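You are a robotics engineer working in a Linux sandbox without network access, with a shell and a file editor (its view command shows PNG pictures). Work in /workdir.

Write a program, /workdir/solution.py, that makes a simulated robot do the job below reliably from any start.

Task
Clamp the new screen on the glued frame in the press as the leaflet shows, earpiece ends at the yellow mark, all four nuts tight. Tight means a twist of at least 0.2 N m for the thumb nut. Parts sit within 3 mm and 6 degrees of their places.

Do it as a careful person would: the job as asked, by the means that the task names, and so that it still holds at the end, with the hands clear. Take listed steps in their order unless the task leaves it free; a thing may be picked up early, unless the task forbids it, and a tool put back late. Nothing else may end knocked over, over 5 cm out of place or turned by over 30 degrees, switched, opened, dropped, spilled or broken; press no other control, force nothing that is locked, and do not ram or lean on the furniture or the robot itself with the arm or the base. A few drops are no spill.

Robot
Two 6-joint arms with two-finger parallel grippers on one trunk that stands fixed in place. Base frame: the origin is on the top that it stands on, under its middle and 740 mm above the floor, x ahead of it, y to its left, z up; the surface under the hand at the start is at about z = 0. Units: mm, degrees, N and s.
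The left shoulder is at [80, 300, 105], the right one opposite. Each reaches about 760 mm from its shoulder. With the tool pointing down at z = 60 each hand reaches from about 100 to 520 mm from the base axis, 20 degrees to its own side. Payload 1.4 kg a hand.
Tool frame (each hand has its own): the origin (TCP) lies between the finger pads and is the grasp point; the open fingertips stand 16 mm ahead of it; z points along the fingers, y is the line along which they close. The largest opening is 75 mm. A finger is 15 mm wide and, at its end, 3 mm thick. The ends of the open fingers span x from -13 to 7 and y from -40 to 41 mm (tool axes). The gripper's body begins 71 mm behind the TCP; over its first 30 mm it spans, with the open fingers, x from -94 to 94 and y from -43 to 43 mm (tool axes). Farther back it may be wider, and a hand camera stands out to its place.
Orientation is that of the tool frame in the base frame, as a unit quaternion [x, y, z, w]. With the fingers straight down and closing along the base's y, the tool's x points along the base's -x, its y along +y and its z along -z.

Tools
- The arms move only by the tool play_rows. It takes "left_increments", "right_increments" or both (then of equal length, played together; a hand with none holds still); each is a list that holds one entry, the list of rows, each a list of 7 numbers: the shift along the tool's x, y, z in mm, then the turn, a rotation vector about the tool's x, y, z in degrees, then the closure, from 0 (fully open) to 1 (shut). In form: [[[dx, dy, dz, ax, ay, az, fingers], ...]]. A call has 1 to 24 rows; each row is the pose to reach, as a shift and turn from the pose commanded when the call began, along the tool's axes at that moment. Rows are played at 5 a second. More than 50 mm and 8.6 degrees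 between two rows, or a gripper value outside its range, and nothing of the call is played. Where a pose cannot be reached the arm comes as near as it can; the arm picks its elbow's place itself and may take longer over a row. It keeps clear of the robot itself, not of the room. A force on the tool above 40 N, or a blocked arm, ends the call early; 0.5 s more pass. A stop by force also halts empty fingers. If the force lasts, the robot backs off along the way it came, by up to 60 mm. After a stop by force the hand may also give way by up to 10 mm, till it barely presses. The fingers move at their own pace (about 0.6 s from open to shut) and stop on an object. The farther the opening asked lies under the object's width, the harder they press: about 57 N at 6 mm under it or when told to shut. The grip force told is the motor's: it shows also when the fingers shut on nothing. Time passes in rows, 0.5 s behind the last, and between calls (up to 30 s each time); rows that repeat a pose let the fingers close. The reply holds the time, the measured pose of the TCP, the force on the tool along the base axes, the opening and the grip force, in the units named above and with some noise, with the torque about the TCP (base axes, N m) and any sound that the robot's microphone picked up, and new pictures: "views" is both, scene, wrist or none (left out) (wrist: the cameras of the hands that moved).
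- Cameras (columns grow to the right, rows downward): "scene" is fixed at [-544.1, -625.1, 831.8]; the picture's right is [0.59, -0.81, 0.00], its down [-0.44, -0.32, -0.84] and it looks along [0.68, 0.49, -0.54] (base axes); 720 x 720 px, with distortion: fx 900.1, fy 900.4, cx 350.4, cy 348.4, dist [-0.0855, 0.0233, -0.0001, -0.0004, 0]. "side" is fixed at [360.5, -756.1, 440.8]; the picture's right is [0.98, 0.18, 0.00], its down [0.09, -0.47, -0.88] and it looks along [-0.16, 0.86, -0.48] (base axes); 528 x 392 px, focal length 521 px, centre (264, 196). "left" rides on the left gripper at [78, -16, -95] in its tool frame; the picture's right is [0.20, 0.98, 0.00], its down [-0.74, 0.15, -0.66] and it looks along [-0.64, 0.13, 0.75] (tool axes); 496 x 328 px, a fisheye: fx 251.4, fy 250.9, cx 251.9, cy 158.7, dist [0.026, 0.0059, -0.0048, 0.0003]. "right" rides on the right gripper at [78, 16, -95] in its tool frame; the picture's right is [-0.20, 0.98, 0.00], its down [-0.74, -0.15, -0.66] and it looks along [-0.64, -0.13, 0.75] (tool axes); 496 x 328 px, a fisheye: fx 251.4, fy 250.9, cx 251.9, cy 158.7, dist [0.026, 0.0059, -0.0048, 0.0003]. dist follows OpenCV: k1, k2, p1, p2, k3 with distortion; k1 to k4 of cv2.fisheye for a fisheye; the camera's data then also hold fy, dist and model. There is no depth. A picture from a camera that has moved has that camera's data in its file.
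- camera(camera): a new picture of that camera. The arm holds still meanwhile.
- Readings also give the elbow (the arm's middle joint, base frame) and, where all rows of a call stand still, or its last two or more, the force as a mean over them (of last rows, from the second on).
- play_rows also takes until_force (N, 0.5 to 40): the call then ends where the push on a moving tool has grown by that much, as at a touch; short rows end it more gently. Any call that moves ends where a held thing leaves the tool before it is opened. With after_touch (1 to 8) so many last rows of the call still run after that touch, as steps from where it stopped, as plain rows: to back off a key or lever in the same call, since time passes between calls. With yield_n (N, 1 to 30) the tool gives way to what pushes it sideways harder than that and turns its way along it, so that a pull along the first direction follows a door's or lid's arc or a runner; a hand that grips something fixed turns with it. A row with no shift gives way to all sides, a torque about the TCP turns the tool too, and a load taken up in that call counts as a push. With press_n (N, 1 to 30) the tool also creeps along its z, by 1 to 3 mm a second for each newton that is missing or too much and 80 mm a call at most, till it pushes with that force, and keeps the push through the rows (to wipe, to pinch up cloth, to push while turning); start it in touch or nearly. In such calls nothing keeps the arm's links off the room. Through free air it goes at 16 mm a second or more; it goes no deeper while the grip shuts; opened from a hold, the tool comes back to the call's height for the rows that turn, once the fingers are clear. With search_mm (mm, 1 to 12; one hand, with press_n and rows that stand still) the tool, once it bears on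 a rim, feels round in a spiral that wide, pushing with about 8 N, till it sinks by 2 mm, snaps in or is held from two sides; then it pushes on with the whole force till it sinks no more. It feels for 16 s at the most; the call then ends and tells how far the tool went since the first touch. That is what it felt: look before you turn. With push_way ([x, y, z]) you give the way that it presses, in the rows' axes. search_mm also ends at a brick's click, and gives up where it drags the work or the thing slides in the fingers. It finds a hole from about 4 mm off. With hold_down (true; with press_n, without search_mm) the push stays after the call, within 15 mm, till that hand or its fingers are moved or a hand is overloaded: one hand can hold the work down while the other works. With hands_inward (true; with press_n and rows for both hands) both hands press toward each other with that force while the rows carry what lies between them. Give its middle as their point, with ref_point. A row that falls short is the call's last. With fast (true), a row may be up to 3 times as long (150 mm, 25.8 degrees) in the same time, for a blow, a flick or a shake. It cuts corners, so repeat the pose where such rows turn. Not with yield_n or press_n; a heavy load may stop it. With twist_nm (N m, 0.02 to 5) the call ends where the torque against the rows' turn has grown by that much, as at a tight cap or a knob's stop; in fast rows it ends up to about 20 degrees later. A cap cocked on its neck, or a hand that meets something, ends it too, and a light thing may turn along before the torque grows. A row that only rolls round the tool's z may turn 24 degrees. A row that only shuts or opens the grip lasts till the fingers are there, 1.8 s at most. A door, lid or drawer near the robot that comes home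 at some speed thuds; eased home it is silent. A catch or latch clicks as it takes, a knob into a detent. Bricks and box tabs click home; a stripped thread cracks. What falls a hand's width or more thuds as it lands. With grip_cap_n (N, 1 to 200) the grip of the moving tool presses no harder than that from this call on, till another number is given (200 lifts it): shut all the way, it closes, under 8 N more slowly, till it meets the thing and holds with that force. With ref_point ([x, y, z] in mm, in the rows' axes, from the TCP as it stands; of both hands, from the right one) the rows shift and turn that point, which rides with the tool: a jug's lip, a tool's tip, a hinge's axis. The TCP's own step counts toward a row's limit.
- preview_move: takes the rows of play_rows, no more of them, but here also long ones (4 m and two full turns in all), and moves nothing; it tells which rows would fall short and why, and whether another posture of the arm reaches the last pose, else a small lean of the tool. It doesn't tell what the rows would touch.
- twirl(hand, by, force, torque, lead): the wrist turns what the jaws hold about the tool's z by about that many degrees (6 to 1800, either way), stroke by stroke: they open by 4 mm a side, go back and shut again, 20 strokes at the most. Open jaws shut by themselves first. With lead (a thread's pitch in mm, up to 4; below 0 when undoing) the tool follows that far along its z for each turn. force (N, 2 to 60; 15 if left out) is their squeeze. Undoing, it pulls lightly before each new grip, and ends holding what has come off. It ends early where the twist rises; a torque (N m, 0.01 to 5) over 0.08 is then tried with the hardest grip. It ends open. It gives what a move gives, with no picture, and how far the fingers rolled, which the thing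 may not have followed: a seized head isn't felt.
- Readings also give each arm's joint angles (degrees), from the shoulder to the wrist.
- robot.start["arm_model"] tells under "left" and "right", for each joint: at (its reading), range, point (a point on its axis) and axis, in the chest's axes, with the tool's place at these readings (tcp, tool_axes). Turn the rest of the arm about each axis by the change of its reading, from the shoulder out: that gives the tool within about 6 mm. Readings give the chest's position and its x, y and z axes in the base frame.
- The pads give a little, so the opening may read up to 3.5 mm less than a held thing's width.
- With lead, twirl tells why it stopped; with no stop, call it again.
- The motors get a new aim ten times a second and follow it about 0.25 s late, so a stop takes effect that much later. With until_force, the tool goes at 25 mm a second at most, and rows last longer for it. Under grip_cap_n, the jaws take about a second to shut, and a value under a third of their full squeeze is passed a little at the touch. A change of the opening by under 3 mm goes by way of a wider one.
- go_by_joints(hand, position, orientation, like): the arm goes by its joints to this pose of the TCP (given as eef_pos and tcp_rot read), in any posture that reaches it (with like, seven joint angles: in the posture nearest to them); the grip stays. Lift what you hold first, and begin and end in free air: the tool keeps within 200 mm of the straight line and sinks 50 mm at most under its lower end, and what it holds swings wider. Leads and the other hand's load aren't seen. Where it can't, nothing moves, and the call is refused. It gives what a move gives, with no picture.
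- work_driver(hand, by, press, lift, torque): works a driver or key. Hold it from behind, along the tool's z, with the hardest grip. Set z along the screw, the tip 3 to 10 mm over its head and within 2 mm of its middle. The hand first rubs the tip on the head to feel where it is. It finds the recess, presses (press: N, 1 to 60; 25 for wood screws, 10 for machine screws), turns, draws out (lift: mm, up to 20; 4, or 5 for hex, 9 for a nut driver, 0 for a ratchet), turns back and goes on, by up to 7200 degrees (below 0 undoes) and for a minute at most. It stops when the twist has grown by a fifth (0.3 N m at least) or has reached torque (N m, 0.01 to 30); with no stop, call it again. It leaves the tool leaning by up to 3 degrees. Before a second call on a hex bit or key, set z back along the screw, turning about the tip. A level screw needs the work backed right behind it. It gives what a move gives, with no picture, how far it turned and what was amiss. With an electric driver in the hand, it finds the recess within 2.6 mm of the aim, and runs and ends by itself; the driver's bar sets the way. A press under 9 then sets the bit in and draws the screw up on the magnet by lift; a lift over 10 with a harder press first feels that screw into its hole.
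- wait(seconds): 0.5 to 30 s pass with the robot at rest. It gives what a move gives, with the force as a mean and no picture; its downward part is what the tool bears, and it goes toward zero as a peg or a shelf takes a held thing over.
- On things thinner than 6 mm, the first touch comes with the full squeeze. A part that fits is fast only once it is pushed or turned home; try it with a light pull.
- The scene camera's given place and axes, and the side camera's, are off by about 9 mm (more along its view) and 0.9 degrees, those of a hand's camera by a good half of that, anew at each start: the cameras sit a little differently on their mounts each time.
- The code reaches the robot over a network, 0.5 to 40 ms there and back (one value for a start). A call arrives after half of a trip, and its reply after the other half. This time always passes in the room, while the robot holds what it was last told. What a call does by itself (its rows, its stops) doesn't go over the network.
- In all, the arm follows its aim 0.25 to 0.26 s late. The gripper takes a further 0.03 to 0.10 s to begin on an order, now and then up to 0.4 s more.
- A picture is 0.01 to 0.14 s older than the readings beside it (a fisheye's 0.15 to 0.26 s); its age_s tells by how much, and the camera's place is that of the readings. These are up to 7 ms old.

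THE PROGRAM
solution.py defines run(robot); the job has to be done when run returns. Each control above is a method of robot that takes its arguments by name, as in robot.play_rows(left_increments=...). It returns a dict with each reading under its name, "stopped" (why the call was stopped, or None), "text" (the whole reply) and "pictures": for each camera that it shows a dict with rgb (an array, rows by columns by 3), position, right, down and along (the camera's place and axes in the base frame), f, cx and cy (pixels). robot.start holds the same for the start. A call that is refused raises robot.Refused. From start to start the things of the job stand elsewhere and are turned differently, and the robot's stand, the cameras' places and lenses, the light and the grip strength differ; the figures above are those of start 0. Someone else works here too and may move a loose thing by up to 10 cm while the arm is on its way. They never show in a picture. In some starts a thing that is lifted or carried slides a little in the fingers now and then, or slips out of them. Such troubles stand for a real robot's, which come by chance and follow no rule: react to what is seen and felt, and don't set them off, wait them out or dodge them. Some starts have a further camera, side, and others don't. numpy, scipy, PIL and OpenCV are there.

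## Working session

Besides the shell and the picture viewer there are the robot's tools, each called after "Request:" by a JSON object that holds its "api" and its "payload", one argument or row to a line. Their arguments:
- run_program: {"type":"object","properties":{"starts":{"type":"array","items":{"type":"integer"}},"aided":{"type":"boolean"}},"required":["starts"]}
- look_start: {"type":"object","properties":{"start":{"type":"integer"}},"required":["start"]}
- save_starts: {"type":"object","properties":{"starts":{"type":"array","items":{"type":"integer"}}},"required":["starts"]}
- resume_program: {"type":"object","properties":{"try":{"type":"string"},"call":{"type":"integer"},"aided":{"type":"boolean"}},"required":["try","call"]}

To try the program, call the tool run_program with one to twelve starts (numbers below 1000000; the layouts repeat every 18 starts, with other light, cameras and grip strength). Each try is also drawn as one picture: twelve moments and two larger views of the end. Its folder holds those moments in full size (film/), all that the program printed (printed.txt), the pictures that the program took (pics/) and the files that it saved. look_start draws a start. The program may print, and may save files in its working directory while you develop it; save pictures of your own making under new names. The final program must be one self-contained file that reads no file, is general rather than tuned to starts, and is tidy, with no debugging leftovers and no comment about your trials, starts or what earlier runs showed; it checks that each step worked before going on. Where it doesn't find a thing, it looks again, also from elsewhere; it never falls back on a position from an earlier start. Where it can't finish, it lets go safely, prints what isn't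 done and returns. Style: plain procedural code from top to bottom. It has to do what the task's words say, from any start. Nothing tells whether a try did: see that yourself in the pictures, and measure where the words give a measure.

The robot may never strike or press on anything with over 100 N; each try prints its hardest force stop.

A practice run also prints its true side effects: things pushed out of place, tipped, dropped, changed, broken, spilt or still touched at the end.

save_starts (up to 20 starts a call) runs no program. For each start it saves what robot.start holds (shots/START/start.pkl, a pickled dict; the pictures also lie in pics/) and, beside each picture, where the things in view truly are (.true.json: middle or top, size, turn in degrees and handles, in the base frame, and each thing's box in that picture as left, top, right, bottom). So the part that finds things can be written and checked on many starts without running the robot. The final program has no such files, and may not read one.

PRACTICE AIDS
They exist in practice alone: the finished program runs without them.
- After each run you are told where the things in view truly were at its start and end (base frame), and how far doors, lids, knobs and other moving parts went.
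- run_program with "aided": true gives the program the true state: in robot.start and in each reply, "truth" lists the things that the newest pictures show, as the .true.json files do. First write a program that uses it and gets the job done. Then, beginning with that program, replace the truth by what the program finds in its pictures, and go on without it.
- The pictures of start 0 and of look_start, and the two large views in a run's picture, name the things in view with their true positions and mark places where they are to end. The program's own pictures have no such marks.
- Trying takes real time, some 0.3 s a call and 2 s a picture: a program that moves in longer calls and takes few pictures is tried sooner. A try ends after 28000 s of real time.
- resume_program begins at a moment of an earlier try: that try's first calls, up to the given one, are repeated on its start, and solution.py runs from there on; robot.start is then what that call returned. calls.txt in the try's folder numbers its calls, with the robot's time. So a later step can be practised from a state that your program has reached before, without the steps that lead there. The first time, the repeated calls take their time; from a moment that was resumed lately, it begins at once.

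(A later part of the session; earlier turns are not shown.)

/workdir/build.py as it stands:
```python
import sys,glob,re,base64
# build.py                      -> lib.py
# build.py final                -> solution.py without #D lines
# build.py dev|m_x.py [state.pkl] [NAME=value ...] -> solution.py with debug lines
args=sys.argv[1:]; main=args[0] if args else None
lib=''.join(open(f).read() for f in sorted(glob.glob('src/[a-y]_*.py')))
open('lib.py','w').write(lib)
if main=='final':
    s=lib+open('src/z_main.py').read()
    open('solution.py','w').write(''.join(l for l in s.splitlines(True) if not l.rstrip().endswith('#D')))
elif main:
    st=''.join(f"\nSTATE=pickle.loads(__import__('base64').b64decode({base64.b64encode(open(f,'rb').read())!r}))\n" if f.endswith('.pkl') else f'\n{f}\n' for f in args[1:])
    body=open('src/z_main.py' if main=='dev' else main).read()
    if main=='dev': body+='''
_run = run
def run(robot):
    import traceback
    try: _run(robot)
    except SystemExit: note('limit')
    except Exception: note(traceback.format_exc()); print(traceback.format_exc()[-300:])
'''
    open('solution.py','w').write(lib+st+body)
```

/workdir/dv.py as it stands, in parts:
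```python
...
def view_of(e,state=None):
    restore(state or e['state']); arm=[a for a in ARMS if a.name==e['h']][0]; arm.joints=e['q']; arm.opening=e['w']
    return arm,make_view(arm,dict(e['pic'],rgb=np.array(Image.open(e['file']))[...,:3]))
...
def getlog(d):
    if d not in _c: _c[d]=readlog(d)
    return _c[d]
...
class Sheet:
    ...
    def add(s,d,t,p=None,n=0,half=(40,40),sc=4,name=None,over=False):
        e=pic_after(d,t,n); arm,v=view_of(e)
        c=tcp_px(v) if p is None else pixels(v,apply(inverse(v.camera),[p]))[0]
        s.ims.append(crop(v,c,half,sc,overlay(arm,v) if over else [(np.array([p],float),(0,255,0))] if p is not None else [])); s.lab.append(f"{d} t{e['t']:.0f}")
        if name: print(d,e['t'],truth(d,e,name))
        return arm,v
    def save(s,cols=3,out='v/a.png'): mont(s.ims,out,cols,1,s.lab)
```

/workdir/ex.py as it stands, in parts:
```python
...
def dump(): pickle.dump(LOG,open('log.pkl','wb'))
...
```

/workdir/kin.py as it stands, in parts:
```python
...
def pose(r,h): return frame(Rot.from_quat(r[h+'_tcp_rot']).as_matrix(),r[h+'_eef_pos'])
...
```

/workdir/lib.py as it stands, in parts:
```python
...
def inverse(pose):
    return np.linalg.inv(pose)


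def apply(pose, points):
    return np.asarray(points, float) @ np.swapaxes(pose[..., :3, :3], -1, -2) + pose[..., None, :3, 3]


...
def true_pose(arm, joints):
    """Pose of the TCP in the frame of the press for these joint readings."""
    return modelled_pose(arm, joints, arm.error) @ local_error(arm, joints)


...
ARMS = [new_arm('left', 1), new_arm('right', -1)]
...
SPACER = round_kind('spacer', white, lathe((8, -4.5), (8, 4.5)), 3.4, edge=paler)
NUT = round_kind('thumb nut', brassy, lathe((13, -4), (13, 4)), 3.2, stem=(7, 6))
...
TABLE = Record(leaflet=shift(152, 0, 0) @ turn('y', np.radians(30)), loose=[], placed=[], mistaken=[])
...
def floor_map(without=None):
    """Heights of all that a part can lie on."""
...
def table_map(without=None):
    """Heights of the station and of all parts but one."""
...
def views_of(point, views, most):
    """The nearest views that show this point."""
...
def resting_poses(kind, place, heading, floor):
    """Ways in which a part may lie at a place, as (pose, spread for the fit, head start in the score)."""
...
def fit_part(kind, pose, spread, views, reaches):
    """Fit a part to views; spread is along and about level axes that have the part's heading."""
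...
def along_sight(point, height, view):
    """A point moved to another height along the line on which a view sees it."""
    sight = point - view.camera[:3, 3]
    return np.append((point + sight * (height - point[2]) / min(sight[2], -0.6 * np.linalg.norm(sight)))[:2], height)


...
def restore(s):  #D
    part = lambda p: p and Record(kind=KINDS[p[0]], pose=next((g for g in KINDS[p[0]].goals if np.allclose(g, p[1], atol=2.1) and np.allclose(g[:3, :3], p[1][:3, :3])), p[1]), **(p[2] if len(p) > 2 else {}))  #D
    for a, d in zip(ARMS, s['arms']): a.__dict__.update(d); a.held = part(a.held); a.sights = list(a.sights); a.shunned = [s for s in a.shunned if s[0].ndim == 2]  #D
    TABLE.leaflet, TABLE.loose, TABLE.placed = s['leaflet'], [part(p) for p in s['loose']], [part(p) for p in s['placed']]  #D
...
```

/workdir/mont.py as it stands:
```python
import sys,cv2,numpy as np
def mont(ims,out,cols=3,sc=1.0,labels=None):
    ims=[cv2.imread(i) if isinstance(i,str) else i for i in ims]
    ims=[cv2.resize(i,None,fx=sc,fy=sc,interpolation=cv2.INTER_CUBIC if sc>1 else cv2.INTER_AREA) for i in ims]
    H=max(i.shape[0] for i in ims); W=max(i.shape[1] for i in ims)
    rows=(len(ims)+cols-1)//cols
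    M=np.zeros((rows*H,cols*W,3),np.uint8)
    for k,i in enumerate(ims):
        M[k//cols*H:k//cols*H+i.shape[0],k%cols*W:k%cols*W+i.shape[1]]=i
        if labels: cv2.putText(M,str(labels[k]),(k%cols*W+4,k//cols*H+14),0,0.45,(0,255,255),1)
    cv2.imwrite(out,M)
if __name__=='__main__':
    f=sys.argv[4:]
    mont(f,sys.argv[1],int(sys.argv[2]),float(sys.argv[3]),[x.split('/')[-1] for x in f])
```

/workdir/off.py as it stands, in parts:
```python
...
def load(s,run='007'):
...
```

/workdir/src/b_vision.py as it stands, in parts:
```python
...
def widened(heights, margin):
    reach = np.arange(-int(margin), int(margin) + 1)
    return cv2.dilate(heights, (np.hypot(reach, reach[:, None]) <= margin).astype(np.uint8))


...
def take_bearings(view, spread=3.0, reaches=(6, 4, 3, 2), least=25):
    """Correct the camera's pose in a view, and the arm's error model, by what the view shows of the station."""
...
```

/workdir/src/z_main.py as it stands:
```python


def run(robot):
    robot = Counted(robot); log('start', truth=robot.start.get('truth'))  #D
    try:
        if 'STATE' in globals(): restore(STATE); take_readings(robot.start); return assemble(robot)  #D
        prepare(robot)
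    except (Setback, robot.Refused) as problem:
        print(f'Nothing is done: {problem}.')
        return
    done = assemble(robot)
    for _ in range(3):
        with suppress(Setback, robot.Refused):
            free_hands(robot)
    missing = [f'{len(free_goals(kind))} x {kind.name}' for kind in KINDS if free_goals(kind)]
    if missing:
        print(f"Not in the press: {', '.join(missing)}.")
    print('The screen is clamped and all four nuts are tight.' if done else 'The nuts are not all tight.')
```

```bash
cd /workdir && cat > t100.py <<'E'
from dv import *
d='023_start28'
L,P=getlog(d)
S=Sheet()
for e in P:
    if 1150<e['t']<2000: print(round(e['t']),e['h'],end='; ')
S.add(d,1252,(-148,-201,10),half=(40,40),sc=4)
for n in (1,2,3): S.add(d,1252,None,n,half=(40,40),sc=4)
S.add(d,1480,None,0,half=(40,40),sc=4)
S.add(d,1190,None,0,half=(40,40),sc=4)
S.save(3)
E
OMP_NUM_THREADS=1 python t100.py; sed -n 660,760p runs/023_start28/notes.txt | grep -v poke | cut -c1-170
```

```text
1152 right; 1162 right; 1174 right; 1178 right; 1193 right; 1214 left; 1226 left; 1232 left; 1237 left; 1251 left; 1270 right; 1278 right; 1283 right; 1289 right; 1307 right; 1325 right; 1343 right; 1362 right; 1368 right; 1386 right; 1404 right; 1422 right; 1442 right; 1447 right; 1465 right; 1483 right; 1502 right; 1532 right; 1535 right; 1553 right; 1571 right; 1596 right; 1622 right; 1633 right; 1646 left; 1648 left; 1650 left; 1652 left; 1656 left; 1657 left; 1659 left; 1665 left; 1668 left; 1673 left; 1685 right; 1688 right; 1689 right; 1692 right; 1695 right; 1697 right; 1698 right; 1704 right; 1707 right; 1713 right; 1731 right; 1743 left; 1745 left; 1746 left; 1749 left; 1752 left; 1754 left; 1756 left; 1761 left; 1764 left; 1770 left; 1782 right; 1784 right; 1786 right; 1788 right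; 1791 right; 1793 right; 1795 right; 1801 right; 1804 right; 1809 right; 1830 right; 1842 left; 1844 left; 1846 left; 1849 left; 1852 left; 1854 left; 1856 left; 1861 left; 1864 left; 1870 left; 1882 right; 1884 right; 1886 right; 1888 right; 1891 right; 1893 right; 1895 right; 1901 right; 1904 right; 1909 right; 1926 left; 1936 left; 1938 left; 1939 left; 1942 left; 1945 left; 1947 left; 1948 left; 1954 left; 1957 left; 1963 left; 1974 right; 1977 right; 1978 right; 1981 right; 1984 right; 1986 right; 1988 right; 1993 right; 1996 right;   held 67 111 0.44 [ 0.15  0.05 -0.2   0.14 -0.28 -0.03] slid 0.48 [-1.19 -0.16  1.49  0.11 -4.88 -0.03] 
  bearings 136 139 [-0.04 -0.52  0.28] [-0.05  0.01  0.11]
  rehearsed [-0.44  2.64 -0.02]
  held 69 111 0.43 [-0.01 -0.03 -0.1   0.12 -0.17 -0.03] slid 0.44 [-1.5  -0.21  1.83  0.1  -4.39 -0.03] 
  bearings 138 140 [-0.12 -0.53  0.29] [ 0.02 -0.05  0.13]
  rehearsed [-4.19  0.58  0.69]
  threaded 76.0 84.62 4.7 [-1.6  0.4 -1. ] 24.6
  goal [ 52. -38.  80.] 5.34
  travel right 0.0 1
  held 73 111 0.45 [ 0.09  0.05 -0.05  0.12 -0.15 -0.02] slid 0.46 [ 0.13  0.06 -0.11  0.11 -0.49 -0.04] 
  bearings 143 144 [0.97 1.03 0.18] [-0.1  -0.06 -0.2 ]
  settle [-0.06 -0.57  0.16] [-0.08  0.41 -0.42  0.03  0.07  0.06]
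  held 74 111 0.46 [ 0.05  0.08  0.03  0.13 -0.18 -0.02] slid 0.47 [-0.5  -0.13  0.67  0.11 -2.96 -0.01] 
  bearings 145 148 [0.21 0.28 0.33] [-0.05 -0.09 -0.04]
  rehearsed [ 0.02 -0.55  0.59]
  held 64 111 0.39 [-0.02  0.08  0.02  0.12 -0.23 -0.02] slid 0.45 [-1.77 -0.18  2.25  0.09 -5.16 -0.02] 
  bearings 143 145 [-0.35 -0.55  0.48] [ 0.01 -0.16  0.07]
  rehearsed [-2.14 -0.04  0.64]
  held 66 110 0.41 [ 0.02  0.05 -0.    0.12 -0.26 -0.02] slid 0.45 [-1.58 -0.2   1.98  0.09 -4.67 -0.02] 
  bearings 145 148 [-0.19 -0.81  0.69] [ 0.09 -0.13  0.1 ]
  rehearsed [ 0.72  0.4  -0.18]
  threaded 0.0 88.95 4.89 [-1.7 -1.2 -1.1] 24.6
  held 69 111 0.42 [-0.11 -0.02  0.15  0.11  0.01 -0.02] slid 0.42 [-1.09 -0.16  1.5   0.1  -1.74 -0.03] 
  bearings 145 148 [0.21 0.17 0.21] [ 0.05 -0.09 -0.05]
  rehearsed [-0.11  1.83 -0.07]
  set down 2.23 [-200.    0.   10.] 1.0
  travel right 0.25 3
  held 73 111 0.43 [ 0.07 -0.07 -0.13  0.14 -0.22 -0.03] slid 0.46 [-1.64 -0.2   1.99  0.1  -4.62 -0.02] 
  bearings 68 84 [ 1.83  0.75 -1.49] [0.11 0.38 0.26]
  settle [-0.25  0.38 -0.78] [-0.06  0.51 -0.46  0.04  0.02 -0.13]
  settle [-0.14  0.73  0.29] [-0.04  0.5  -0.48  0.   -0.01 -0.14]
  bearings 65 82 [ 1.5   0.97 -1.53] [-0.    0.25  0.11]
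  close fit [-1.92 -0.99  0.  ] ((0.33), (0.46), (1.0))
SETBACK the thumb nut is not where it was
== call 860 t 1633.4 05:09:31 cpu 124
  travel right 0.0 1
  bearings 0 0 [ 0.04 -1.04 -0.26] [ 0.02 -0.07  0.17]
  bearings 26 27 [-0.29  0.33 -0.24] [-0.06 -0.04  0.09]
  bearings 38 39 [-0.45  0.17 -0.02] [-0.04 -0.03 -0.1 ]
  bearings 16 16 [-0.45  0.17 -0.02] [-0.04 -0.03 -0.1 ]
  bearings 95 99 [-0.92  0.21 -0.17] [ 0.03  0.16 -0.01]
  bearings 36 46 [-0.11  0.28  0.29] [-0.08  0.13  0.03]
  bearings 37 47 [-0.79 -0.32  0.49] [-0.03  0.16 -0.16]
  bearings 180 188 [-0.13 -1.36  0.27] [-0.05 -0.48  0.11]
  bearings 230 257 [ 0.2   0.63 -0.28] [ 0.05 -0.13 -0.05]
  bearings 235 263 [-0.07  0.61  0.38] [-0.01  0.23 -0.09]
  bearings 33 35 [-0.53 -0.32  0.77] [0.12 0.02 0.07]
  bearings 54 61 [-0.39  0.13 -0.09] [0.18 0.01 0.2 ]
  bearings 69 75 [-0.04  0.35 -0.21] [ 0.2  -0.17  0.2 ]
  bearings 58 59 [-0.38  0.41 -0.2 ] [0.11 0.15 0.06]
  bearings 121 128 [-0.38  0.79 -1.32] [ 0.09 -0.03  0.13]
  bearings 136 147 [-0.81  0.56 -0.66] [0.04 0.13 0.01]
  bearings 132 151 [-0.72 -0.03  0.08] [ 0.    0.04 -0.04]
  bearings 141 142 [-0.79  0.33  0.37] [-0.26 -0.04  0.01]
  bearings 134 162 [ 0.02 -0.99 -0.36] [-0.11  0.03  0.14]
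  bearings 152 181 [1.   0.56 0.62] [ 0.04 -0.03  0.11]
  sits [0. 0. 5.] [0. 0. 0.] 0.0 201 0.0
== call 909 t 1722.0 05:10:41 cpu 127
thumb nut right [-201.19   -2.91   11.32] 0.71 True 1.74
  travel right 0.0 1
  bearings 80 82 [ 0.36 -0.69 -1.83] [ 0.36 -0.07  0.19]
  close fit [ 0.16  1.4  -0.55] ((0.39), (0.92), (0.7))
SETBACK the thumb nut is not where it was
== call 913 t 1731.4 05:10:47 cpu 128
  travel right 0.0 1
  bearings 0 0 [-0.07  0.61  0.38] [-0.01  0.23 -0.09]
  bearings 3 3 [-0.07  0.61  0.38] [-0.01  0.23 -0.09]
  bearings 33 33 [-0.27  0.09 -0.02] [ 0.01 -0.08 -0.12]
```

View /workdir/v/a.png

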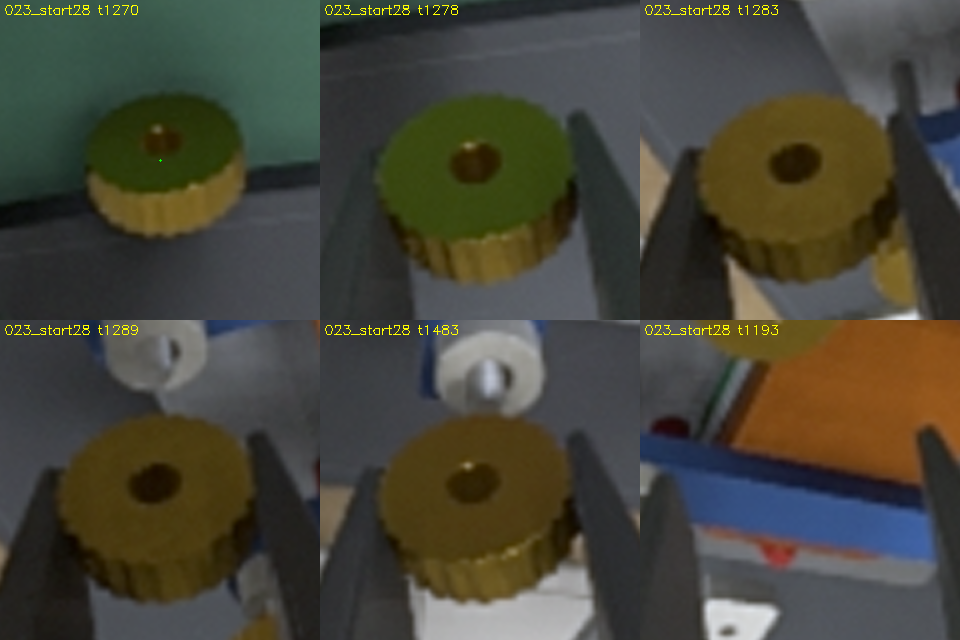

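```bash
cd /workdir && sed -n 1,260p src/b_vision.py
```

```text
# ---------------------------------------------------------------- hand cameras

# Edge of a finger as its hand's camera sees it (tool axes, y from the finger's inner face), and the difference
# between the finger nearer to the camera and the farther one.
FINGER_EDGE = np.array([[-51.48, 2.33, -35.28], [-9.16, -0.09, 12.26], [4.97, 0.23, 16.0], [5.13, 2.94, 15.88],
                        [5.37, 7.66, -11.76], [5.26, 24.41, -51.64], [4.15, 25.3, -58.02]])
FINGER_EDGE_SKEW = np.array([[0, -0.17, 0], [1.28, 0, 1.47], [0, 0, 0], [0, 0, 0], [0.21, -0.24, 0],
                             [0.06, -1.22, 2.26], [-0.64, -0.48, 0]])


def pixels(view, points):
    """Where points in the camera's frame lie in its fisheye picture."""
    spread = np.maximum(np.hypot(points[..., 0], points[..., 1]), 1e-9)
    angle = np.arctan2(spread, points[..., 2])
    bent = angle * np.polyval(view.bending, np.minimum(angle ** 2, 2.5))
    return points[..., :2] * (bent / spread)[..., None] * view.focal + view.centre


def rays(view, spots):
    """Directions, in the frame of the press, in which these pixels look."""
    flat = (np.asarray(spots, float) - view.centre) / view.focal
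    bent = np.linalg.norm(flat, axis=-1, keepdims=True)
    angle = bent
    for _ in range(6):
        angle = bent / np.polyval(view.bending, angle ** 2)
    return np.concatenate([unit(flat) * np.sin(angle), np.cos(angle)], -1) @ view.camera[:3, :3].T


def on_level(view, spots, height):
    """Points at this height that show at these pixels."""
    eye, way = view.camera[:3, 3], rays(view, spots)
    return eye + way * (height - eye[2]) / np.minimum(way[..., 2:], -1e-3)


def in_mask(mask, spots):
    column, row = np.round(spots).astype(int).T
    return mask[np.clip(row, 0, mask.shape[0] - 1), np.clip(column, 0, mask.shape[1] - 1)]


def sample_line(corners, step, closed=True):
    """Evenly spaced points along a polygon, and its direction at each."""
    corners = np.vstack([corners, corners[:1]]) if closed else np.asarray(corners)
    sides = np.diff(corners, axis=0)
    ends = np.concatenate([[0], np.cumsum(np.linalg.norm(sides, axis=1))])
    count = max(8, int(ends[-1] / step))
    at = (np.arange(count) + 0.5) * ends[-1] / count
    side = np.searchsorted(ends, at) - 1
    return corners[side] + unit(sides[side]) * (at - ends[side])[:, None], unit(sides[side])


def finger_edge(arm, side, opening):
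    return (FINGER_EDGE + side * arm.side * FINGER_EDGE_SKEW + [0, opening / 2, 0]) * [1, side, 1]


def blank_out(view, mask, polygon, grow):
    """Clear a polygon, given in the camera's frame, from a mask."""
    canvas = mask.view(np.uint8)
    corners = [np.round(pixels(view, sample_line(polygon, 3)[0])).astype(np.int32)]
    cv2.fillPoly(canvas, corners, 0)
    cv2.polylines(canvas, corners, True, 0, 2 * grow + 1)


def make_view(arm, picture):
    """A picture with the camera's pose and masks of where it shows anything (whole) and the room (free)."""
    view = Record(arm=arm, rgb=picture['rgb'].astype(np.float32) * arm.balance, joints=arm.joints, opening=arm.opening,
                  focal=np.array([picture['f'], picture['fy']]), centre=np.array([picture['cx'], picture['cy']]),
                  bending=np.append(np.flip(picture['dist']), 1), camera=true_pose(arm, arm.joints) @ arm.mount,
                  heights=None)
    row, column = np.indices(view.rgb.shape[:2])
    view.whole = np.hypot(column - view.centre[0], row - view.centre[1]) < 1.07 * view.focal[0]
    view.whole[:3] = view.whole[-3:] = view.whole[:, :3] = view.whole[:, -3:] = False
    view.free = view.whole.copy()
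    gripper = [np.array([[5, -65, -62], [5, 65, -62], [5, 65, -110], [5, -65, -110]])]
    for side in (-1, 1):
        edge = finger_edge(arm, side, arm.opening)
        gripper.append(np.vstack([edge, edge[-1] - 16 * UP, edge[0] - 45 * UP]))
    for polygon in gripper:
        blank_out(view, view.free, apply(inverse(arm.mount), polygon), 3)
    return view


# ---------------------------------------------------------------- maps of heights, in cells of 1 mm

MAP_CORNER, MAP_SIZE = np.array([-540, -800]), (960, 1500)


def raise_map(heights, points, top=None):
    """Enter a convex body in a map."""
    hull = cv2.convexHull(np.round((points[:, :2] - MAP_CORNER)[:, ::-1] * 16).astype(np.int32))
    column, row, width, height = cv2.boundingRect(np.clip(hull // 16, 0, np.flip(MAP_SIZE) - 2))
    window = heights[row:row + height + 1, column:column + width + 1]
    layer = np.zeros_like(window)
    cv2.fillConvexPoly(layer, hull - [16 * column, 16 * row], float(points[:, 2].max() if top is None else top), shift=4)
    np.maximum(window, layer, out=window)


def height_at(heights, points):
    cell = np.clip(np.round(points[..., :2] - MAP_CORNER).astype(int), 0, np.array(MAP_SIZE) - 1)
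    return heights[cell[..., 0], cell[..., 1]]


def widened(heights, margin):
    reach = np.arange(-int(margin), int(margin) + 1)
    return cv2.dilate(heights, (np.hypot(reach, reach[:, None]) <= margin).astype(np.uint8))


def hidden(view, points):
    """Which of these points lie, for a view, behind what its map of heights holds."""
    if view.heights is None:
        return np.zeros(len(points), bool)
    along = points[:, None] + unit(view.camera[:3, 3] - points)[:, None] * np.geomspace(4, 130, 70)[:, None]
    return np.any(along[..., 2] < height_at(view.heights, along) - 0.5, 1)


# ---------------------------------------------------------------- fitting shapes to edges

def ring(radius, height, centre=(0, 0), count=36):
    angle = np.arange(count) * 2 * np.pi / count
    return np.stack([centre[0] + radius * np.cos(angle), centre[1] + radius * np.sin(angle), height + 0 * angle], 1)


def lathe(*profile, centre=(0, 0)):
    """Points of a convex body of revolution, from pairs of radius and height."""
    return np.vstack([ring(radius, height, centre) for radius, height in profile])


def oblong(half_x, half_y, height, centre=(0, 0), rounding=0.0):
    """Corners of a level rectangle, counterclockwise."""
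    angle = (np.arange(4)[:, None] + np.linspace(0, 1, 7 if rounding else 1)).ravel() * np.pi / 2
    corner = np.repeat([[1, 1], [-1, 1], [-1, -1], [1, -1]], len(angle) // 4, 0) * [half_x - rounding, half_y - rounding]
    flat = centre + corner + rounding * np.stack([np.cos(angle), np.sin(angle)], 1)
    return np.column_stack([flat, np.full(len(flat), height)])


def slab(half_x, half_y, bottom, top, centre=(0, 0), rounding=0.0):
    return np.vstack([oblong(half_x, half_y, height, centre, rounding) for height in (bottom, top)])


def outline(points, eye):
    """Those points of a convex body that form its outline, counterclockwise as seen from the eye."""
    sight = points - eye
    ahead = -UP if np.all(unit(sight)[:, 2] < -0.05) else unit(unit(sight).mean(0))
    across = unit(np.cross(ahead, np.eye(3)[np.argmin(np.abs(ahead))]))
    flat = sight @ np.stack([across, np.cross(across, ahead)], 1) / np.maximum(sight @ ahead, 1e-3)[:, None]
    return points[cv2.convexHull((1000 * flat).astype(np.float32), returnPoints=False)[:, 0]]


def find_edges(view, spots, normals, reach, cue):
    """Along each normal, the offset and strength of the best edge where the cue is high within and low without."""
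    offsets = np.arange(-reach - 3, reach + 3.1, 0.5)
    tangents = normals[:, ::-1] * [1, -1]
    profile = sum(cv2.remap(view.rgb, ((spots + aside * tangents)[:, None] + offsets[:, None] * normals[:, None])
                            .astype(np.float32), None, cv2.INTER_LINEAR, borderMode=cv2.BORDER_REPLICATE)
                  for aside in (-0.8, 0, 0.8)) / 3
    likeness = cue(profile)
    change = np.linalg.norm(profile[:, 7:-3] - profile[:, 3:-7], axis=2)
    drop = np.clip(likeness[:, :-10] - likeness[:, 10:], 0, 1)[:, 1:-1]
    before, middle, after = change[:, :-2], change[:, 1:-1], change[:, 2:]
    strength = np.where((middle >= before) & (middle >= after), middle * drop, 0)
    offsets = offsets[6:-6]
    best = np.arange(len(spots)), np.argmax(np.sqrt(strength) * (1 - 0.4 * np.abs(offsets) / reach), 1)
    fraction = (before[best] - after[best]) / np.minimum(before[best] - 2 * middle[best] + after[best], -1e-6)
    return offsets[best[1]] + 0.25 * np.clip(fraction, -1, 1), strength[best]


def fit_pose(guess, spread, views, to_camera, edges, reaches, slack=0.05, whole=False):
    """Move a pose until a model's edges lie on those in the pictures.

    spread says how far off the guess may be along and about its own axes, slack by how many pixels each picture.
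    to_camera(view, poses) gives the transforms from the model to the camera; edges(view, transform) lists the model's
    edges as (points, directions, cue, which are not hidden). With whole, edges count also where the fingers show.
    The result holds the pose and how many of the points in sight match.
    """
    pose = guess
    nudge = np.array([1e-3] * 3 + [1e-5] * 3)
    nudges = twist(np.vstack([0 * nudge, np.diag(nudge)]))
    # Unknowns: the step of the pose, how far outward all edges seem to lie, and the shift of each picture.
    firmness = np.diag(np.concatenate([spread, [0.25], [slack] * 2 * len(views)]) ** -2.0)
    step = np.zeros(len(firmness))
    for reach in reaches:
        slopes, gaps, sighted = [np.zeros((0, len(step)))], [np.zeros(0)], 0
        for view, column in zip(views, range(7, len(step), 2)):
            transforms, moved = to_camera(view, pose @ nudges), step[column:column + 2]
            mask = view.whole if whole else view.free
            for points, directions, cue, clear in edges(view, transforms[0]):
                spots = pixels(view, apply(transforms, points))
                normals = unit(pixels(view, apply(transforms[0], points + 0.2 * directions)) - spots[0])[:, ::-1] * [-1, 1]
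                shown = in_mask(mask, spots[0]) & clear
                if not shown.any():
                    continue
                spots, normals = spots[:, shown] + moved, normals[shown]
                gap, strength = find_edges(view, spots[0], normals, reach, cue)
                found = (strength > 4) & in_mask(mask, spots[0] + gap[:, None] * normals)
                slope = np.zeros((len(gap), len(step)))
                slope[:, :6] = ((spots[1:] - spots[0]) * normals).sum(2).T / nudge
                slope[:, 6], slope[:, column:column + 2] = 1, normals
                slopes.append(slope[found])
                gaps.append((gap + normals @ moved)[found])
                sighted += len(gap)
        slope, gap = np.vstack(slopes), np.concatenate(gaps)
        drift, step[:6] = np.append(step_between(guess, pose), 0 * step[6:]), 0
        for _ in range(6):
            weight = 2 / (1 + ((slope @ step - gap) / max(reach / 5, 0.5)) ** 2) / max(1, reach / 3) ** 2
            step = np.linalg.solve(slope.T * weight @ slope + firmness, slope.T * weight @ gap - firmness @ drift)
        pose = pose @ twist(step[:6])
    misses = slope @ step - gap
    matched = int(np.sum(np.abs(misses) < 0.9))
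    return Record(pose=pose, sighted=sighted, matched=matched, share=matched / max(sighted, 12), bias=step[6],
                  score=np.exp(-2 * misses ** 2).sum() / max(sighted, 12), certainty=(slope.T * weight @ slope)[:6, :6])


# ---------------------------------------------------------------- colours

def ramp(value, low, high):
    return np.clip((value - low) / (high - low), 0, 1)


def bright(rgb):
    return rgb.mean(-1) / 30


def dark(rgb):
    return -bright(rgb)


def shares(rgb):
    """The three colours as shares of the strongest one, and that one's strength."""
    strength = rgb.max(-1)
    return (*np.moveaxis(rgb, -1, 0) / (strength + 4), strength)


def yellow(rgb):
    red, green, blue, _ = shares(rgb)
    return ramp(np.minimum(red, 1.2 * green) - blue, 0.33, 0.58) * ramp(green, 0.55, 0.7)


def crimson(rgb):
    red, green, blue, strength = shares(rgb)
    not_orange = np.maximum(ramp(blue / (green + 0.05), 0.4, 0.6), ramp(-green, -0.33, -0.25))
    return ramp(red - green, 0.15, 0.5) * not_orange * ramp(strength, 15, 35)


def ruddy(rgb):
    """Crimson also where the shade makes it black."""
    return crimson(rgb) - rgb[..., 1] / 50


def orange(rgb):
    red, green, blue, strength = shares(rgb)
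    return ramp(red - green, 0.2, 0.38) * ramp(-blue / (green + 0.05), -0.7, -0.45) * ramp(strength, 15, 35)


def brassy(rgb):
    red, green, blue, strength = shares(rgb)
    matt = ramp(1 - blue / (green + 0.02), 0.33, 0.55) * ramp(green, 0.55, 0.68) * ramp(red, 0.6, 0.75)
    gleaming = ramp(green - blue, 0.1, 0.25) * ramp(green, 0.88, 0.94) * ramp(red, 0.8, 0.9) * ramp(strength, 130, 170)
    return np.maximum(matt * ramp(strength, 15, 30), gleaming)
```

```bash
cd /workdir && cat > t100.py <<'E'
from dv import *
d='023_start28'
L,P=getlog(d)
S=Sheet()
for t in (1630,1730,1829,1925): S.add(d,t,(-202,-1,10),half=(40,40),sc=4)
S.add(d,1620,None,0,half=(40,40),sc=4)
S.add(d,1530,None,0,half=(40,40),sc=4)
S.save(3)
E
OMP_NUM_THREADS=1 python t100.py
```

```text
(no output)
```

View /workdir/v/a.png

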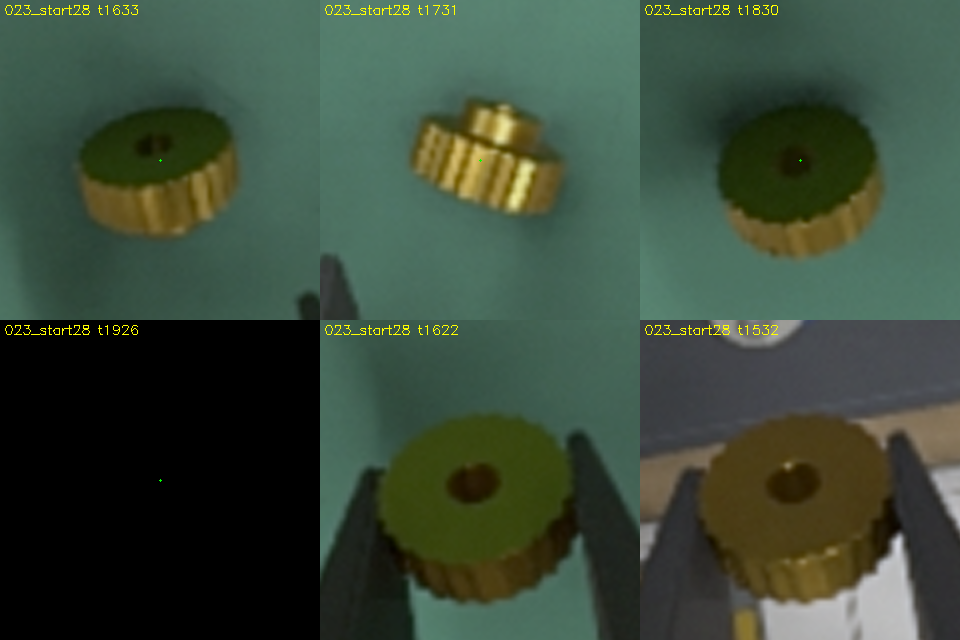

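```bash
cd /workdir && sed -n 260,391p src/b_vision.py | head -40; cat > t100.py <<'E'
from dv import *
d='023_start28'
S=Sheet()
for t in (1213,1225,1231,1151,1161,1173): S.add(d,t,None,half=(40,40),sc=4)
S.save(3)
E
OMP_NUM_THREADS=1 python t100.py; grep -n "MAT_TOP *=\|^MAT\|RAIL_TOP" src/*.py | head; cat t99.py
```

```text
def azure(rgb):
    red, _, blue, strength = shares(rgb)
    return ramp(blue - red, 0.2, 0.48) * ramp(rgb[..., 2] / (rgb[..., 1] + 4), 1.1, 1.35) * ramp(strength, 15, 35)


def grassy(rgb):
    red, green, blue, strength = shares(rgb)
    return ramp(green - np.maximum(red, blue), 0.16, 0.3) * ramp(strength, 15, 35)


def white(rgb):
    return ramp(rgb.min(-1), 75, 140) * ramp(rgb[..., 2] / (rgb.max(-1) + 1), 0.68, 0.86)


def pale(rgb):
    """White also in the shade."""
    return ramp(rgb.min(-1), 45, 100) * ramp(rgb.min(-1) / (rgb.max(-1) + 1), 0.62, 0.8)


def paler(rgb):
    return rgb.min(-1) / 25


# ---------------------------------------------------------------- the station

MAT_TOP, RAIL_TOP, PRESS_TOP, STUD_TOP = 8.0, 15.0, 24.0, 77.0
MAT, PRESS, MARK = slab(135, 380, 0, MAT_TOP), oblong(68, 100, PRESS_TOP), oblong(30, 7, PRESS_TOP, (0, 89))
RACK = oblong(13, 117, 20, (15, -245))
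HOLES = [(35.5, 52), (35.5, -52), (0, 68.5), (0, -68.5), (-35.5, 52), (-35.5, -52)]
STUDS = [(52, 38), (-52, -38), (52, -38), (-52, 38)]


def station_edges(view, transform):
    eye = inverse(transform)[:3, 3]
    holes = [sample_line(ring(3, PRESS_TOP, hole), 3) for hole in HOLES]
    edges = [(*sample_line(PRESS, 6), bright), (*sample_line(MARK, 3), yellow), (*sample_line(RACK, 12), white),
             (*sample_line(outline(MAT, eye), 12), dark), (*map(np.vstack, zip(*holes)), dark)]
    return [(points, directions, cue, ~hidden(view, points)) for points, directions, cue in edges]
src/b_vision.py:287:MAT_TOP, RAIL_TOP, PRESS_TOP, STUD_TOP = 8.0, 15.0, 24.0, 77.0
src/b_vision.py:288:MAT, PRESS, MARK = slab(135, 380, 0, MAT_TOP), oblong(68, 100, PRESS_TOP), oblong(30, 7, PRESS_TOP, (0, 89))
src/d_parts.py:76:    for body in [MAT, PRESS, RACK, oblong(125, 4, RAIL_TOP, (0, 170)), oblong(125, 4, RAIL_TOP, (0, 240))]:
from dv import *
out=pickle.load(open('v/flat.pkl','rb')); R={}
lib.note=lambda *a:None
for d,name,pics,tr,T in out:
    if 'plate' in name: continue
    pose=pics[0]['held'][1]
    for e in pics:
        arm,v=view_of(e); v.heights=widened(table_map(),1.5); arm.held.pose=pose; fit_held(arm,v); pose=arm.held.pose
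    R.setdefault(name,[]).append(T[:3,:3]@(tr-pose[:3,3])*[1,np.sign(T[1,0]),1])
for name,A in R.items():
    A=np.array(A); m=np.median(A,0); print(name,'median',m,'mean',A.mean(0),'sd',A.std(0),'y ext',np.sort(A[:,1])[[0,1,2,-3,-2,-1]].round(1))
```

View /workdir/v/a.png

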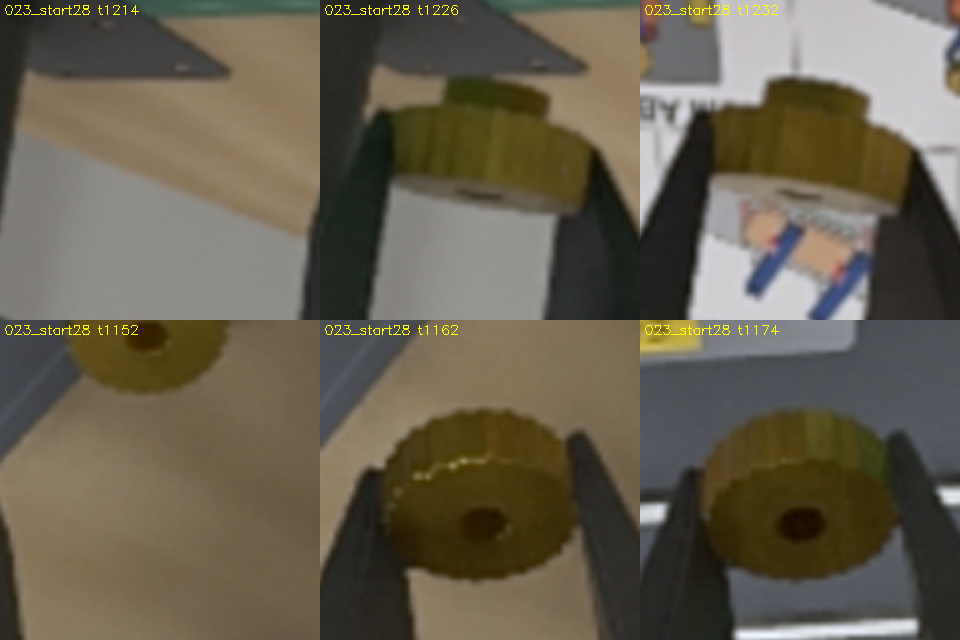

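```bash
cd /workdir && grep -H "SETBACK" runs/0[12]*/notes.txt | sed 's/notes.txt://; s/runs\///' | sort | uniq -c | awk '{printf "%s ", $0; print ""}' | grep -v "^ *[0-9]* 01[0-6]" | cut -c1-110; grep -lc "^thumb nut" runs/*/notes.txt | tr '\n' ' '
```

```text
      1 018_start0/SETBACK the left arm did not get through: out of reach 
      7 018_start10/SETBACK no pressure plate is within reach 
      1 018_start12/SETBACK the spacer is not where it was 
      1 018_start15/SETBACK the pressure plate does not sit in its place 
      1 018_start15/SETBACK the spacer is not where it was 
      1 018_start2/SETBACK the left arm did not get through: stopped in row 5 (left hand): the held thing left
      1 018_start2/SETBACK the spacer does not sit in its place 
      1 018_start3/SETBACK the thumb nut has slipped from the fingers 
      2 018_start4/SETBACK the left arm did not get through: out of reach 
      1 020_start0/SETBACK the spacer does not sit in its place 
      1 020_start10/SETBACK the left arm did not get through: stopped in row 13 (left hand): the held thing le
      1 020_start10/SETBACK the left arm did not get through: stopped in row 5 (left hand): the held thing lef
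      1 020_start10/SETBACK the left arm did not get through: stopped in row 8 (left hand): the held thing lef
      2 020_start10/SETBACK the pressure plate is not where it was 
      1 020_start11/SETBACK the spacer is not where it was 
      1 020_start11/SETBACK the stop peg does not sit in its place 
      1 020_start11/SETBACK the thumb nut is not where it was 
      2 020_start13/SETBACK the spacer is not where it was 
      2 020_start13/SETBACK the stop peg is not where it was 
      1 020_start14/SETBACK the right arm did not get through: out of reach 
      1 020_start14/SETBACK the right arm did not get through: stopped in row 11 (right hand): the arm was blo
      2 020_start14/SETBACK the right arm did not get through: stopped in row 8 (right hand): the arm was bloc
      1 020_start14/SETBACK the right arm did not get through: stopped in row 8 (right hand): the held thing l
      1 020_start14/SETBACK the right arm did not get through: stopped in row 9 (right hand): the arm was bloc
      1 020_start15/SETBACK the thumb nut does not sit in its place 
      1 020_start16/SETBACK the right arm did not get through: stopped in row 10 (right hand): the held thing 
      1 020_start4/SETBACK the thumb nut is not where it was 
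      1 020_start6/SETBACK something is in the way of the right hand 
      1 020_start6/SETBACK the left arm did not get through: stopped in row 15 (left hand): the held thing lef
      1 020_start6/SETBACK the left arm did not get through: stopped in row 9 (left hand): the held thing left
      1 020_start6/SETBACK the spacer is not where it was 
      1 020_start8/SETBACK the right arm did not get through: stopped in row 5 (right hand): the held thing le
      1 020_start9/SETBACK the new screen does not sit in its place 
      5 020_start9/SETBACK the spacer is not where it was 
      3 021_start14/SETBACK no stop peg is within reach 
      2 021_start14/SETBACK the fingers missed the stop peg 
      2 021_start14/SETBACK the stop peg is not where it was 
      7 021_start2/SETBACK the pressure plate is not where it was 
      6 023_start2/SETBACK no new screen is to be seen 
      1 023_start2/SETBACK the new screen does not sit in its place 
      1 023_start21/SETBACK the left arm did not get through: stopped in row 5 (left hand): the held thing lef
      2 023_start21/SETBACK the spacer is not where it was 
      1 023_start22/SETBACK the right arm did not get through: stopped in row 8 (right hand): the held thing l
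      1 023_start23/SETBACK a stop peg has come out of its hole 
      1 023_start23/SETBACK no stop peg is within reach 
      5 023_start23/SETBACK the stop peg is not where it was 
      2 023_start28/SETBACK no thumb nut is to be seen 
      1 023_start28/SETBACK the spacer is not where it was 
      6 023_start28/SETBACK the thumb nut is not where it was 
      1 023_start30/SETBACK the left arm did not get through: stopped in row 1 (left hand): the held thing lef
      9 023_start30/SETBACK the spacer is not where it was 
      1 023_start30/SETBACK the stop peg has slipped from the fingers 
      1 023_start35/SETBACK no thumb nut is to be seen 
      1 023_start35/SETBACK the fingers missed the thumb nut 
      1 025_start16/SETBACK the right arm did not get through: stopped in row 7 (right hand): the held thing l
      1 027_start10/SETBACK the left arm did not get through: stopped in row 9 (left hand): the held thing lef
      1 027_start10/SETBACK the stop peg has slipped from the fingers 
      1 027_start15/SETBACK the stop peg is not where it was 
      1 027_start2/SETBACK the fingers missed the stop peg 
runs/008_start12/notes.txt runs/009_start15/notes.txt runs/009_start7/notes.txt runs/018_start0/notes.txt runs/018_start12/notes.txt runs/018_start15/notes.txt runs/018_start17/notes.txt runs/018_start2/notes.txt runs/018_start3/notes.txt runs/018_start5/notes.txt runs/018_start7/notes.txt runs/018_start9/notes.txt runs/020_start0/notes.txt runs/020_start1/notes.txt runs/020_start11/notes.txt runs/020_start13/notes.txt runs/020_start15/notes.txt runs/020_start16/notes.txt runs/020_start4/notes.txt runs/020_start6/notes.txt runs/020_start8/notes.txt runs/020_start9/notes.txt runs/023_start21/notes.txt runs/023_start22/notes.txt runs/023_start25/notes.txt runs/023_start27/notes.txt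 runs/023_start28/notes.txt runs/023_start30/notes.txt runs/023_start34/notes.txt runs/023_start35/notes.txt 
```

```bash
cd /workdir && python build.py && cat > t101.py <<'E'
# gather close looks at loose nuts and spacers, and held nuts
from dv import *
import sys
out=[];held=[]
for d in sorted(glob.glob('runs/018_*')+glob.glob('runs/020_*')+glob.glob('runs/023_*')):
    d=d[5:]
    try: L,P=getlog(d)
    except Exception as x: print(d,x); continue
    for i,e in enumerate(P):
        if 'file' not in e or 'state' not in e: continue
        s=e['state']; a=[a for a in s['arms'] if a['name']==e['h']][0]
        if a['held']:
            if a['held'][0]==7: held.append((d,i))
            continue
        restore(s); arm=[a for a in ARMS if a.name==e['h']][0]; T=true_pose(arm,e['q'])
        for k,p in enumerate(TABLE.loose):
            if p.kind in (NUT,SPACER):
                q=apply(inverse(T),[p.pose[:3,3]])[0]
                if np.linalg.norm(p.pose[:2,3]-T[:2,3])<32 and 30<T[2,3]-p.pose[2,3]<75: out.append((d,i,k,p.kind.name))
print(len(out),len(held),sum(o[3]=='thumb nut' for o in out))
pickle.dump((out,held),open('v/nuts.pkl','wb'))
E
time OMP_NUM_THREADS=1 python t101.py
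```

```text
302 368 142
real	0m16.983s
user	0m15.673s
sys	0m1.291s
```

```bash
cd /workdir && cat > t102.py <<'E'
from dv import *
import sys
lib.note=lambda *a:None
out,held=pickle.load(open('v/nuts.pkl','rb'))
def close(d,i,k):
    e=getlog(d)[1][i]; arm,v=view_of(e); part=TABLE.loose[k]
    v.heights=widened(table_map(),1.5); take_bearings(v); v.heights=widened(table_map(part),1.5)
    return e,arm,v,part
def both(part,v):
    kind=part.kind; point=part.pose[:3,3]; R=[]
    for pose,spread,bonus in lib.resting_poses(kind,point[:2],0,floor_map()):
        pose[:3,3]=along_sight(point,pose[2,3],v)
        f=lib.fit_part(kind,pose,spread,[v],(14,9,6,4,3,2)); f.merit=f.score+0.3*f.colour+bonus; R.append(f)
    flat=max((f for f in R if f.pose[2,2]>0.98),key=lambda f:f.merit); lean=max((f for f in R if f.pose[2,2]<=0.98),key=lambda f:f.merit)
    return flat,lean
if __name__=='__main__':
    res=[]
    for d,i,k,name in out:
        if name!='thumb nut': continue
        e,arm,v,part=close(d,i,k)
        if not views_of(part.pose[:3,3],[v],1): continue
        flat,lean=both(part,v)
        res.append((d,i,k,part.pose[2,2],flat.score,flat.colour,flat.merit,lean.score,lean.colour,lean.merit,flat.pose,lean.pose))
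    pickle.dump(res,open(sys.argv[1],'wb'))
    A=np.array([r[3:10] for r in res]); m=A[:,3]-A[:,6]
    print('margin',np.sort(m).round(2)); print('best score',np.sort(np.where(m>0,A[:,1],A[:,4])).round(2)); print('best colour',np.sort(np.where(m>0,A[:,2],A[:,5])).round(2))
E
time OMP_NUM_THREADS=1 python t102.py v/n0.pkl; grep -n "def take_bearings" -A32 src/b_vision.py
```

```text
margin [-0.53 -0.5  -0.49 -0.46 -0.45 -0.45 -0.45 -0.43 -0.42 -0.36 -0.28 -0.25 -0.21 -0.21 -0.2  -0.17 -0.07 -0.04 -0.03 -0.01  0.02  0.04  0.08  0.09  0.1   0.1   0.11  0.11  0.11  0.12  0.12  0.14  0.14
  0.15  0.15  0.16  0.18  0.19  0.2   0.21  0.21  0.22  0.22  0.22  0.22  0.23  0.24  0.24  0.24  0.24  0.24  0.25  0.25  0.25  0.26  0.26  0.26  0.26  0.27  0.27  0.27  0.27  0.27  0.28  0.28  0.28
  0.28  0.28  0.29  0.29  0.29  0.29  0.29  0.3   0.3   0.31  0.31  0.31  0.32  0.32  0.32  0.32  0.33  0.33  0.33  0.33  0.33  0.34  0.34  0.34  0.35  0.35  0.35  0.36  0.36  0.36  0.36  0.37  0.38
  0.38  0.38  0.4   0.4   0.4   0.4   0.41  0.41  0.41  0.41  0.42  0.42  0.43  0.43  0.43  0.44  0.44  0.44  0.44  0.45  0.45  0.45  0.46  0.46  0.46  0.47  0.47  0.48  0.49  0.49  0.5   0.51  0.51
  0.51  0.51  0.53  0.53  0.53  0.54  0.55  0.56  0.59  0.6 ]
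best score [0.   0.14 0.28 0.33 0.33 0.33 0.35 0.35 0.39 0.4  0.48 0.53 0.53 0.55 0.57 0.59 0.6  0.61 0.62 0.63 0.63 0.63 0.63 0.63 0.65 0.66 0.67 0.68 0.68 0.68 0.68 0.69 0.69 0.69 0.7  0.7  0.7  0.71 0.72
 0.73 0.73 0.73 0.73 0.73 0.73 0.74 0.74 0.74 0.74 0.74 0.74 0.75 0.75 0.75 0.75 0.76 0.76 0.77 0.77 0.77 0.77 0.77 0.78 0.78 0.79 0.79 0.79 0.79 0.79 0.8  0.8  0.8  0.81 0.81 0.81 0.81 0.81 0.81
 0.81 0.81 0.82 0.82 0.82 0.82 0.82 0.83 0.83 0.83 0.83 0.83 0.83 0.83 0.84 0.84 0.84 0.84 0.84 0.84 0.84 0.85 0.85 0.85 0.85 0.85 0.85 0.85 0.86 0.86 0.86 0.86 0.86 0.86 0.87 0.87 0.87 0.87 0.87
 0.87 0.87 0.87 0.87 0.88 0.88 0.88 0.88 0.88 0.89 0.89 0.89 0.89 0.9  0.9  0.9  0.9  0.91 0.91 0.91 0.91 0.91 0.92 0.92 0.97]
best colour [0.   0.18 0.46 0.48 0.5  0.65 0.66 0.73 0.73 0.75 0.76 0.78 0.78 0.79 0.79 0.79 0.79 0.8  0.8  0.8  0.81 0.81 0.81 0.82 0.82 0.82 0.82 0.83 0.84 0.84 0.84 0.84 0.85 0.85 0.86 0.86 0.87 0.87 0.88
 0.88 0.89 0.89 0.89 0.89 0.9  0.9  0.9  0.9  0.9  0.9  0.91 0.91 0.91 0.92 0.92 0.92 0.92 0.93 0.93 0.93 0.93 0.94 0.94 0.94 0.94 0.94 0.94 0.95 0.95 0.95 0.95 0.96 0.96 0.96 0.97 0.97 0.97 0.97
 0.97 0.98 0.98 0.98 0.98 0.98 0.98 0.98 0.98 0.99 0.99 0.99 0.99 0.99 0.99 0.99 0.99 0.99 0.99 0.99 0.99 0.99 1.   1.   1.   1.   1.   1.   1.   1.   1.   1.   1.   1.   1.   1.   1.   1.   1.
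 1.   1.   1.   1.   1.   1.   1.   1.   1.   1.   1.   1.   1.   1.   1.   1.   1.   1.   1.   1.   1.   1.   1.   1.   1.  ]
355:def take_bearings(view, spread=3.0, reaches=(6, 4, 3, 2), least=25):
356-    """Correct the camera's pose in a view, and the arm's error model, by what the view shows of the station."""
357-    arm = view.arm
358-    fit = fit_station(view, modelled_pose(arm, view.joints, arm.error), spread, reaches)
359-    good = fit.matched >= least and fit.share > 0.55
360-    if good:
361-        add_sight(arm, view.joints, fit)
362-    view.camera = true_pose(arm, view.joints) @ arm.mount
363-    view.fit = fit  #D
364-    return good
365-
366-
367-def calibrate_arm(arm, views):
368-    """Find the press in a round of views, then the arm's errors and the camera's colour cast. False if it is not seen."""
369-    found = [(fit, base, view) for view in views for fit, base in spot_press(view) if fit.matched > 120]
370-    if not found:
371-        return False
372-    fit, arm.base, first = max(found, key=lambda entry: entry[0].matched)
373-    add_sight(arm, first.joints, fit)
374-    for least in (110, 60, 25):
375-        before = len(arm.sights)
376-        for view in sorted(views, key=lambda view: np.linalg.norm(view.joints - first.joints)):
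377-            take_bearings(view, least / 8, (14, 10, 8, 6, 4, 3, 2) if least > 25 else (8, 6, 4, 3, 2), least)
378-        if len(arm.sights) > before:
379-            del arm.sights[:before]
380-    mat = np.stack(np.meshgrid(np.arange(-120, 121, 15), np.arange(-360, 361, 15), MAT_TOP), -1).reshape(-1, 3)
381-    colours = []
382-    for view in views:
383-        spots = pixels(view, apply(inverse(view.camera), mat))
384-        column, row = np.round(spots[in_mask(view.free, spots)]).astype(int).T
385-        colours.append(view.rgb[row, column])
386-    colours = np.vstack(colours)
387-    colours = colours[colours.max(1) < np.percentile(colours.max(1), 60)]
real	0m32.368s
user	0m31.172s
sys	0m0.784s
```

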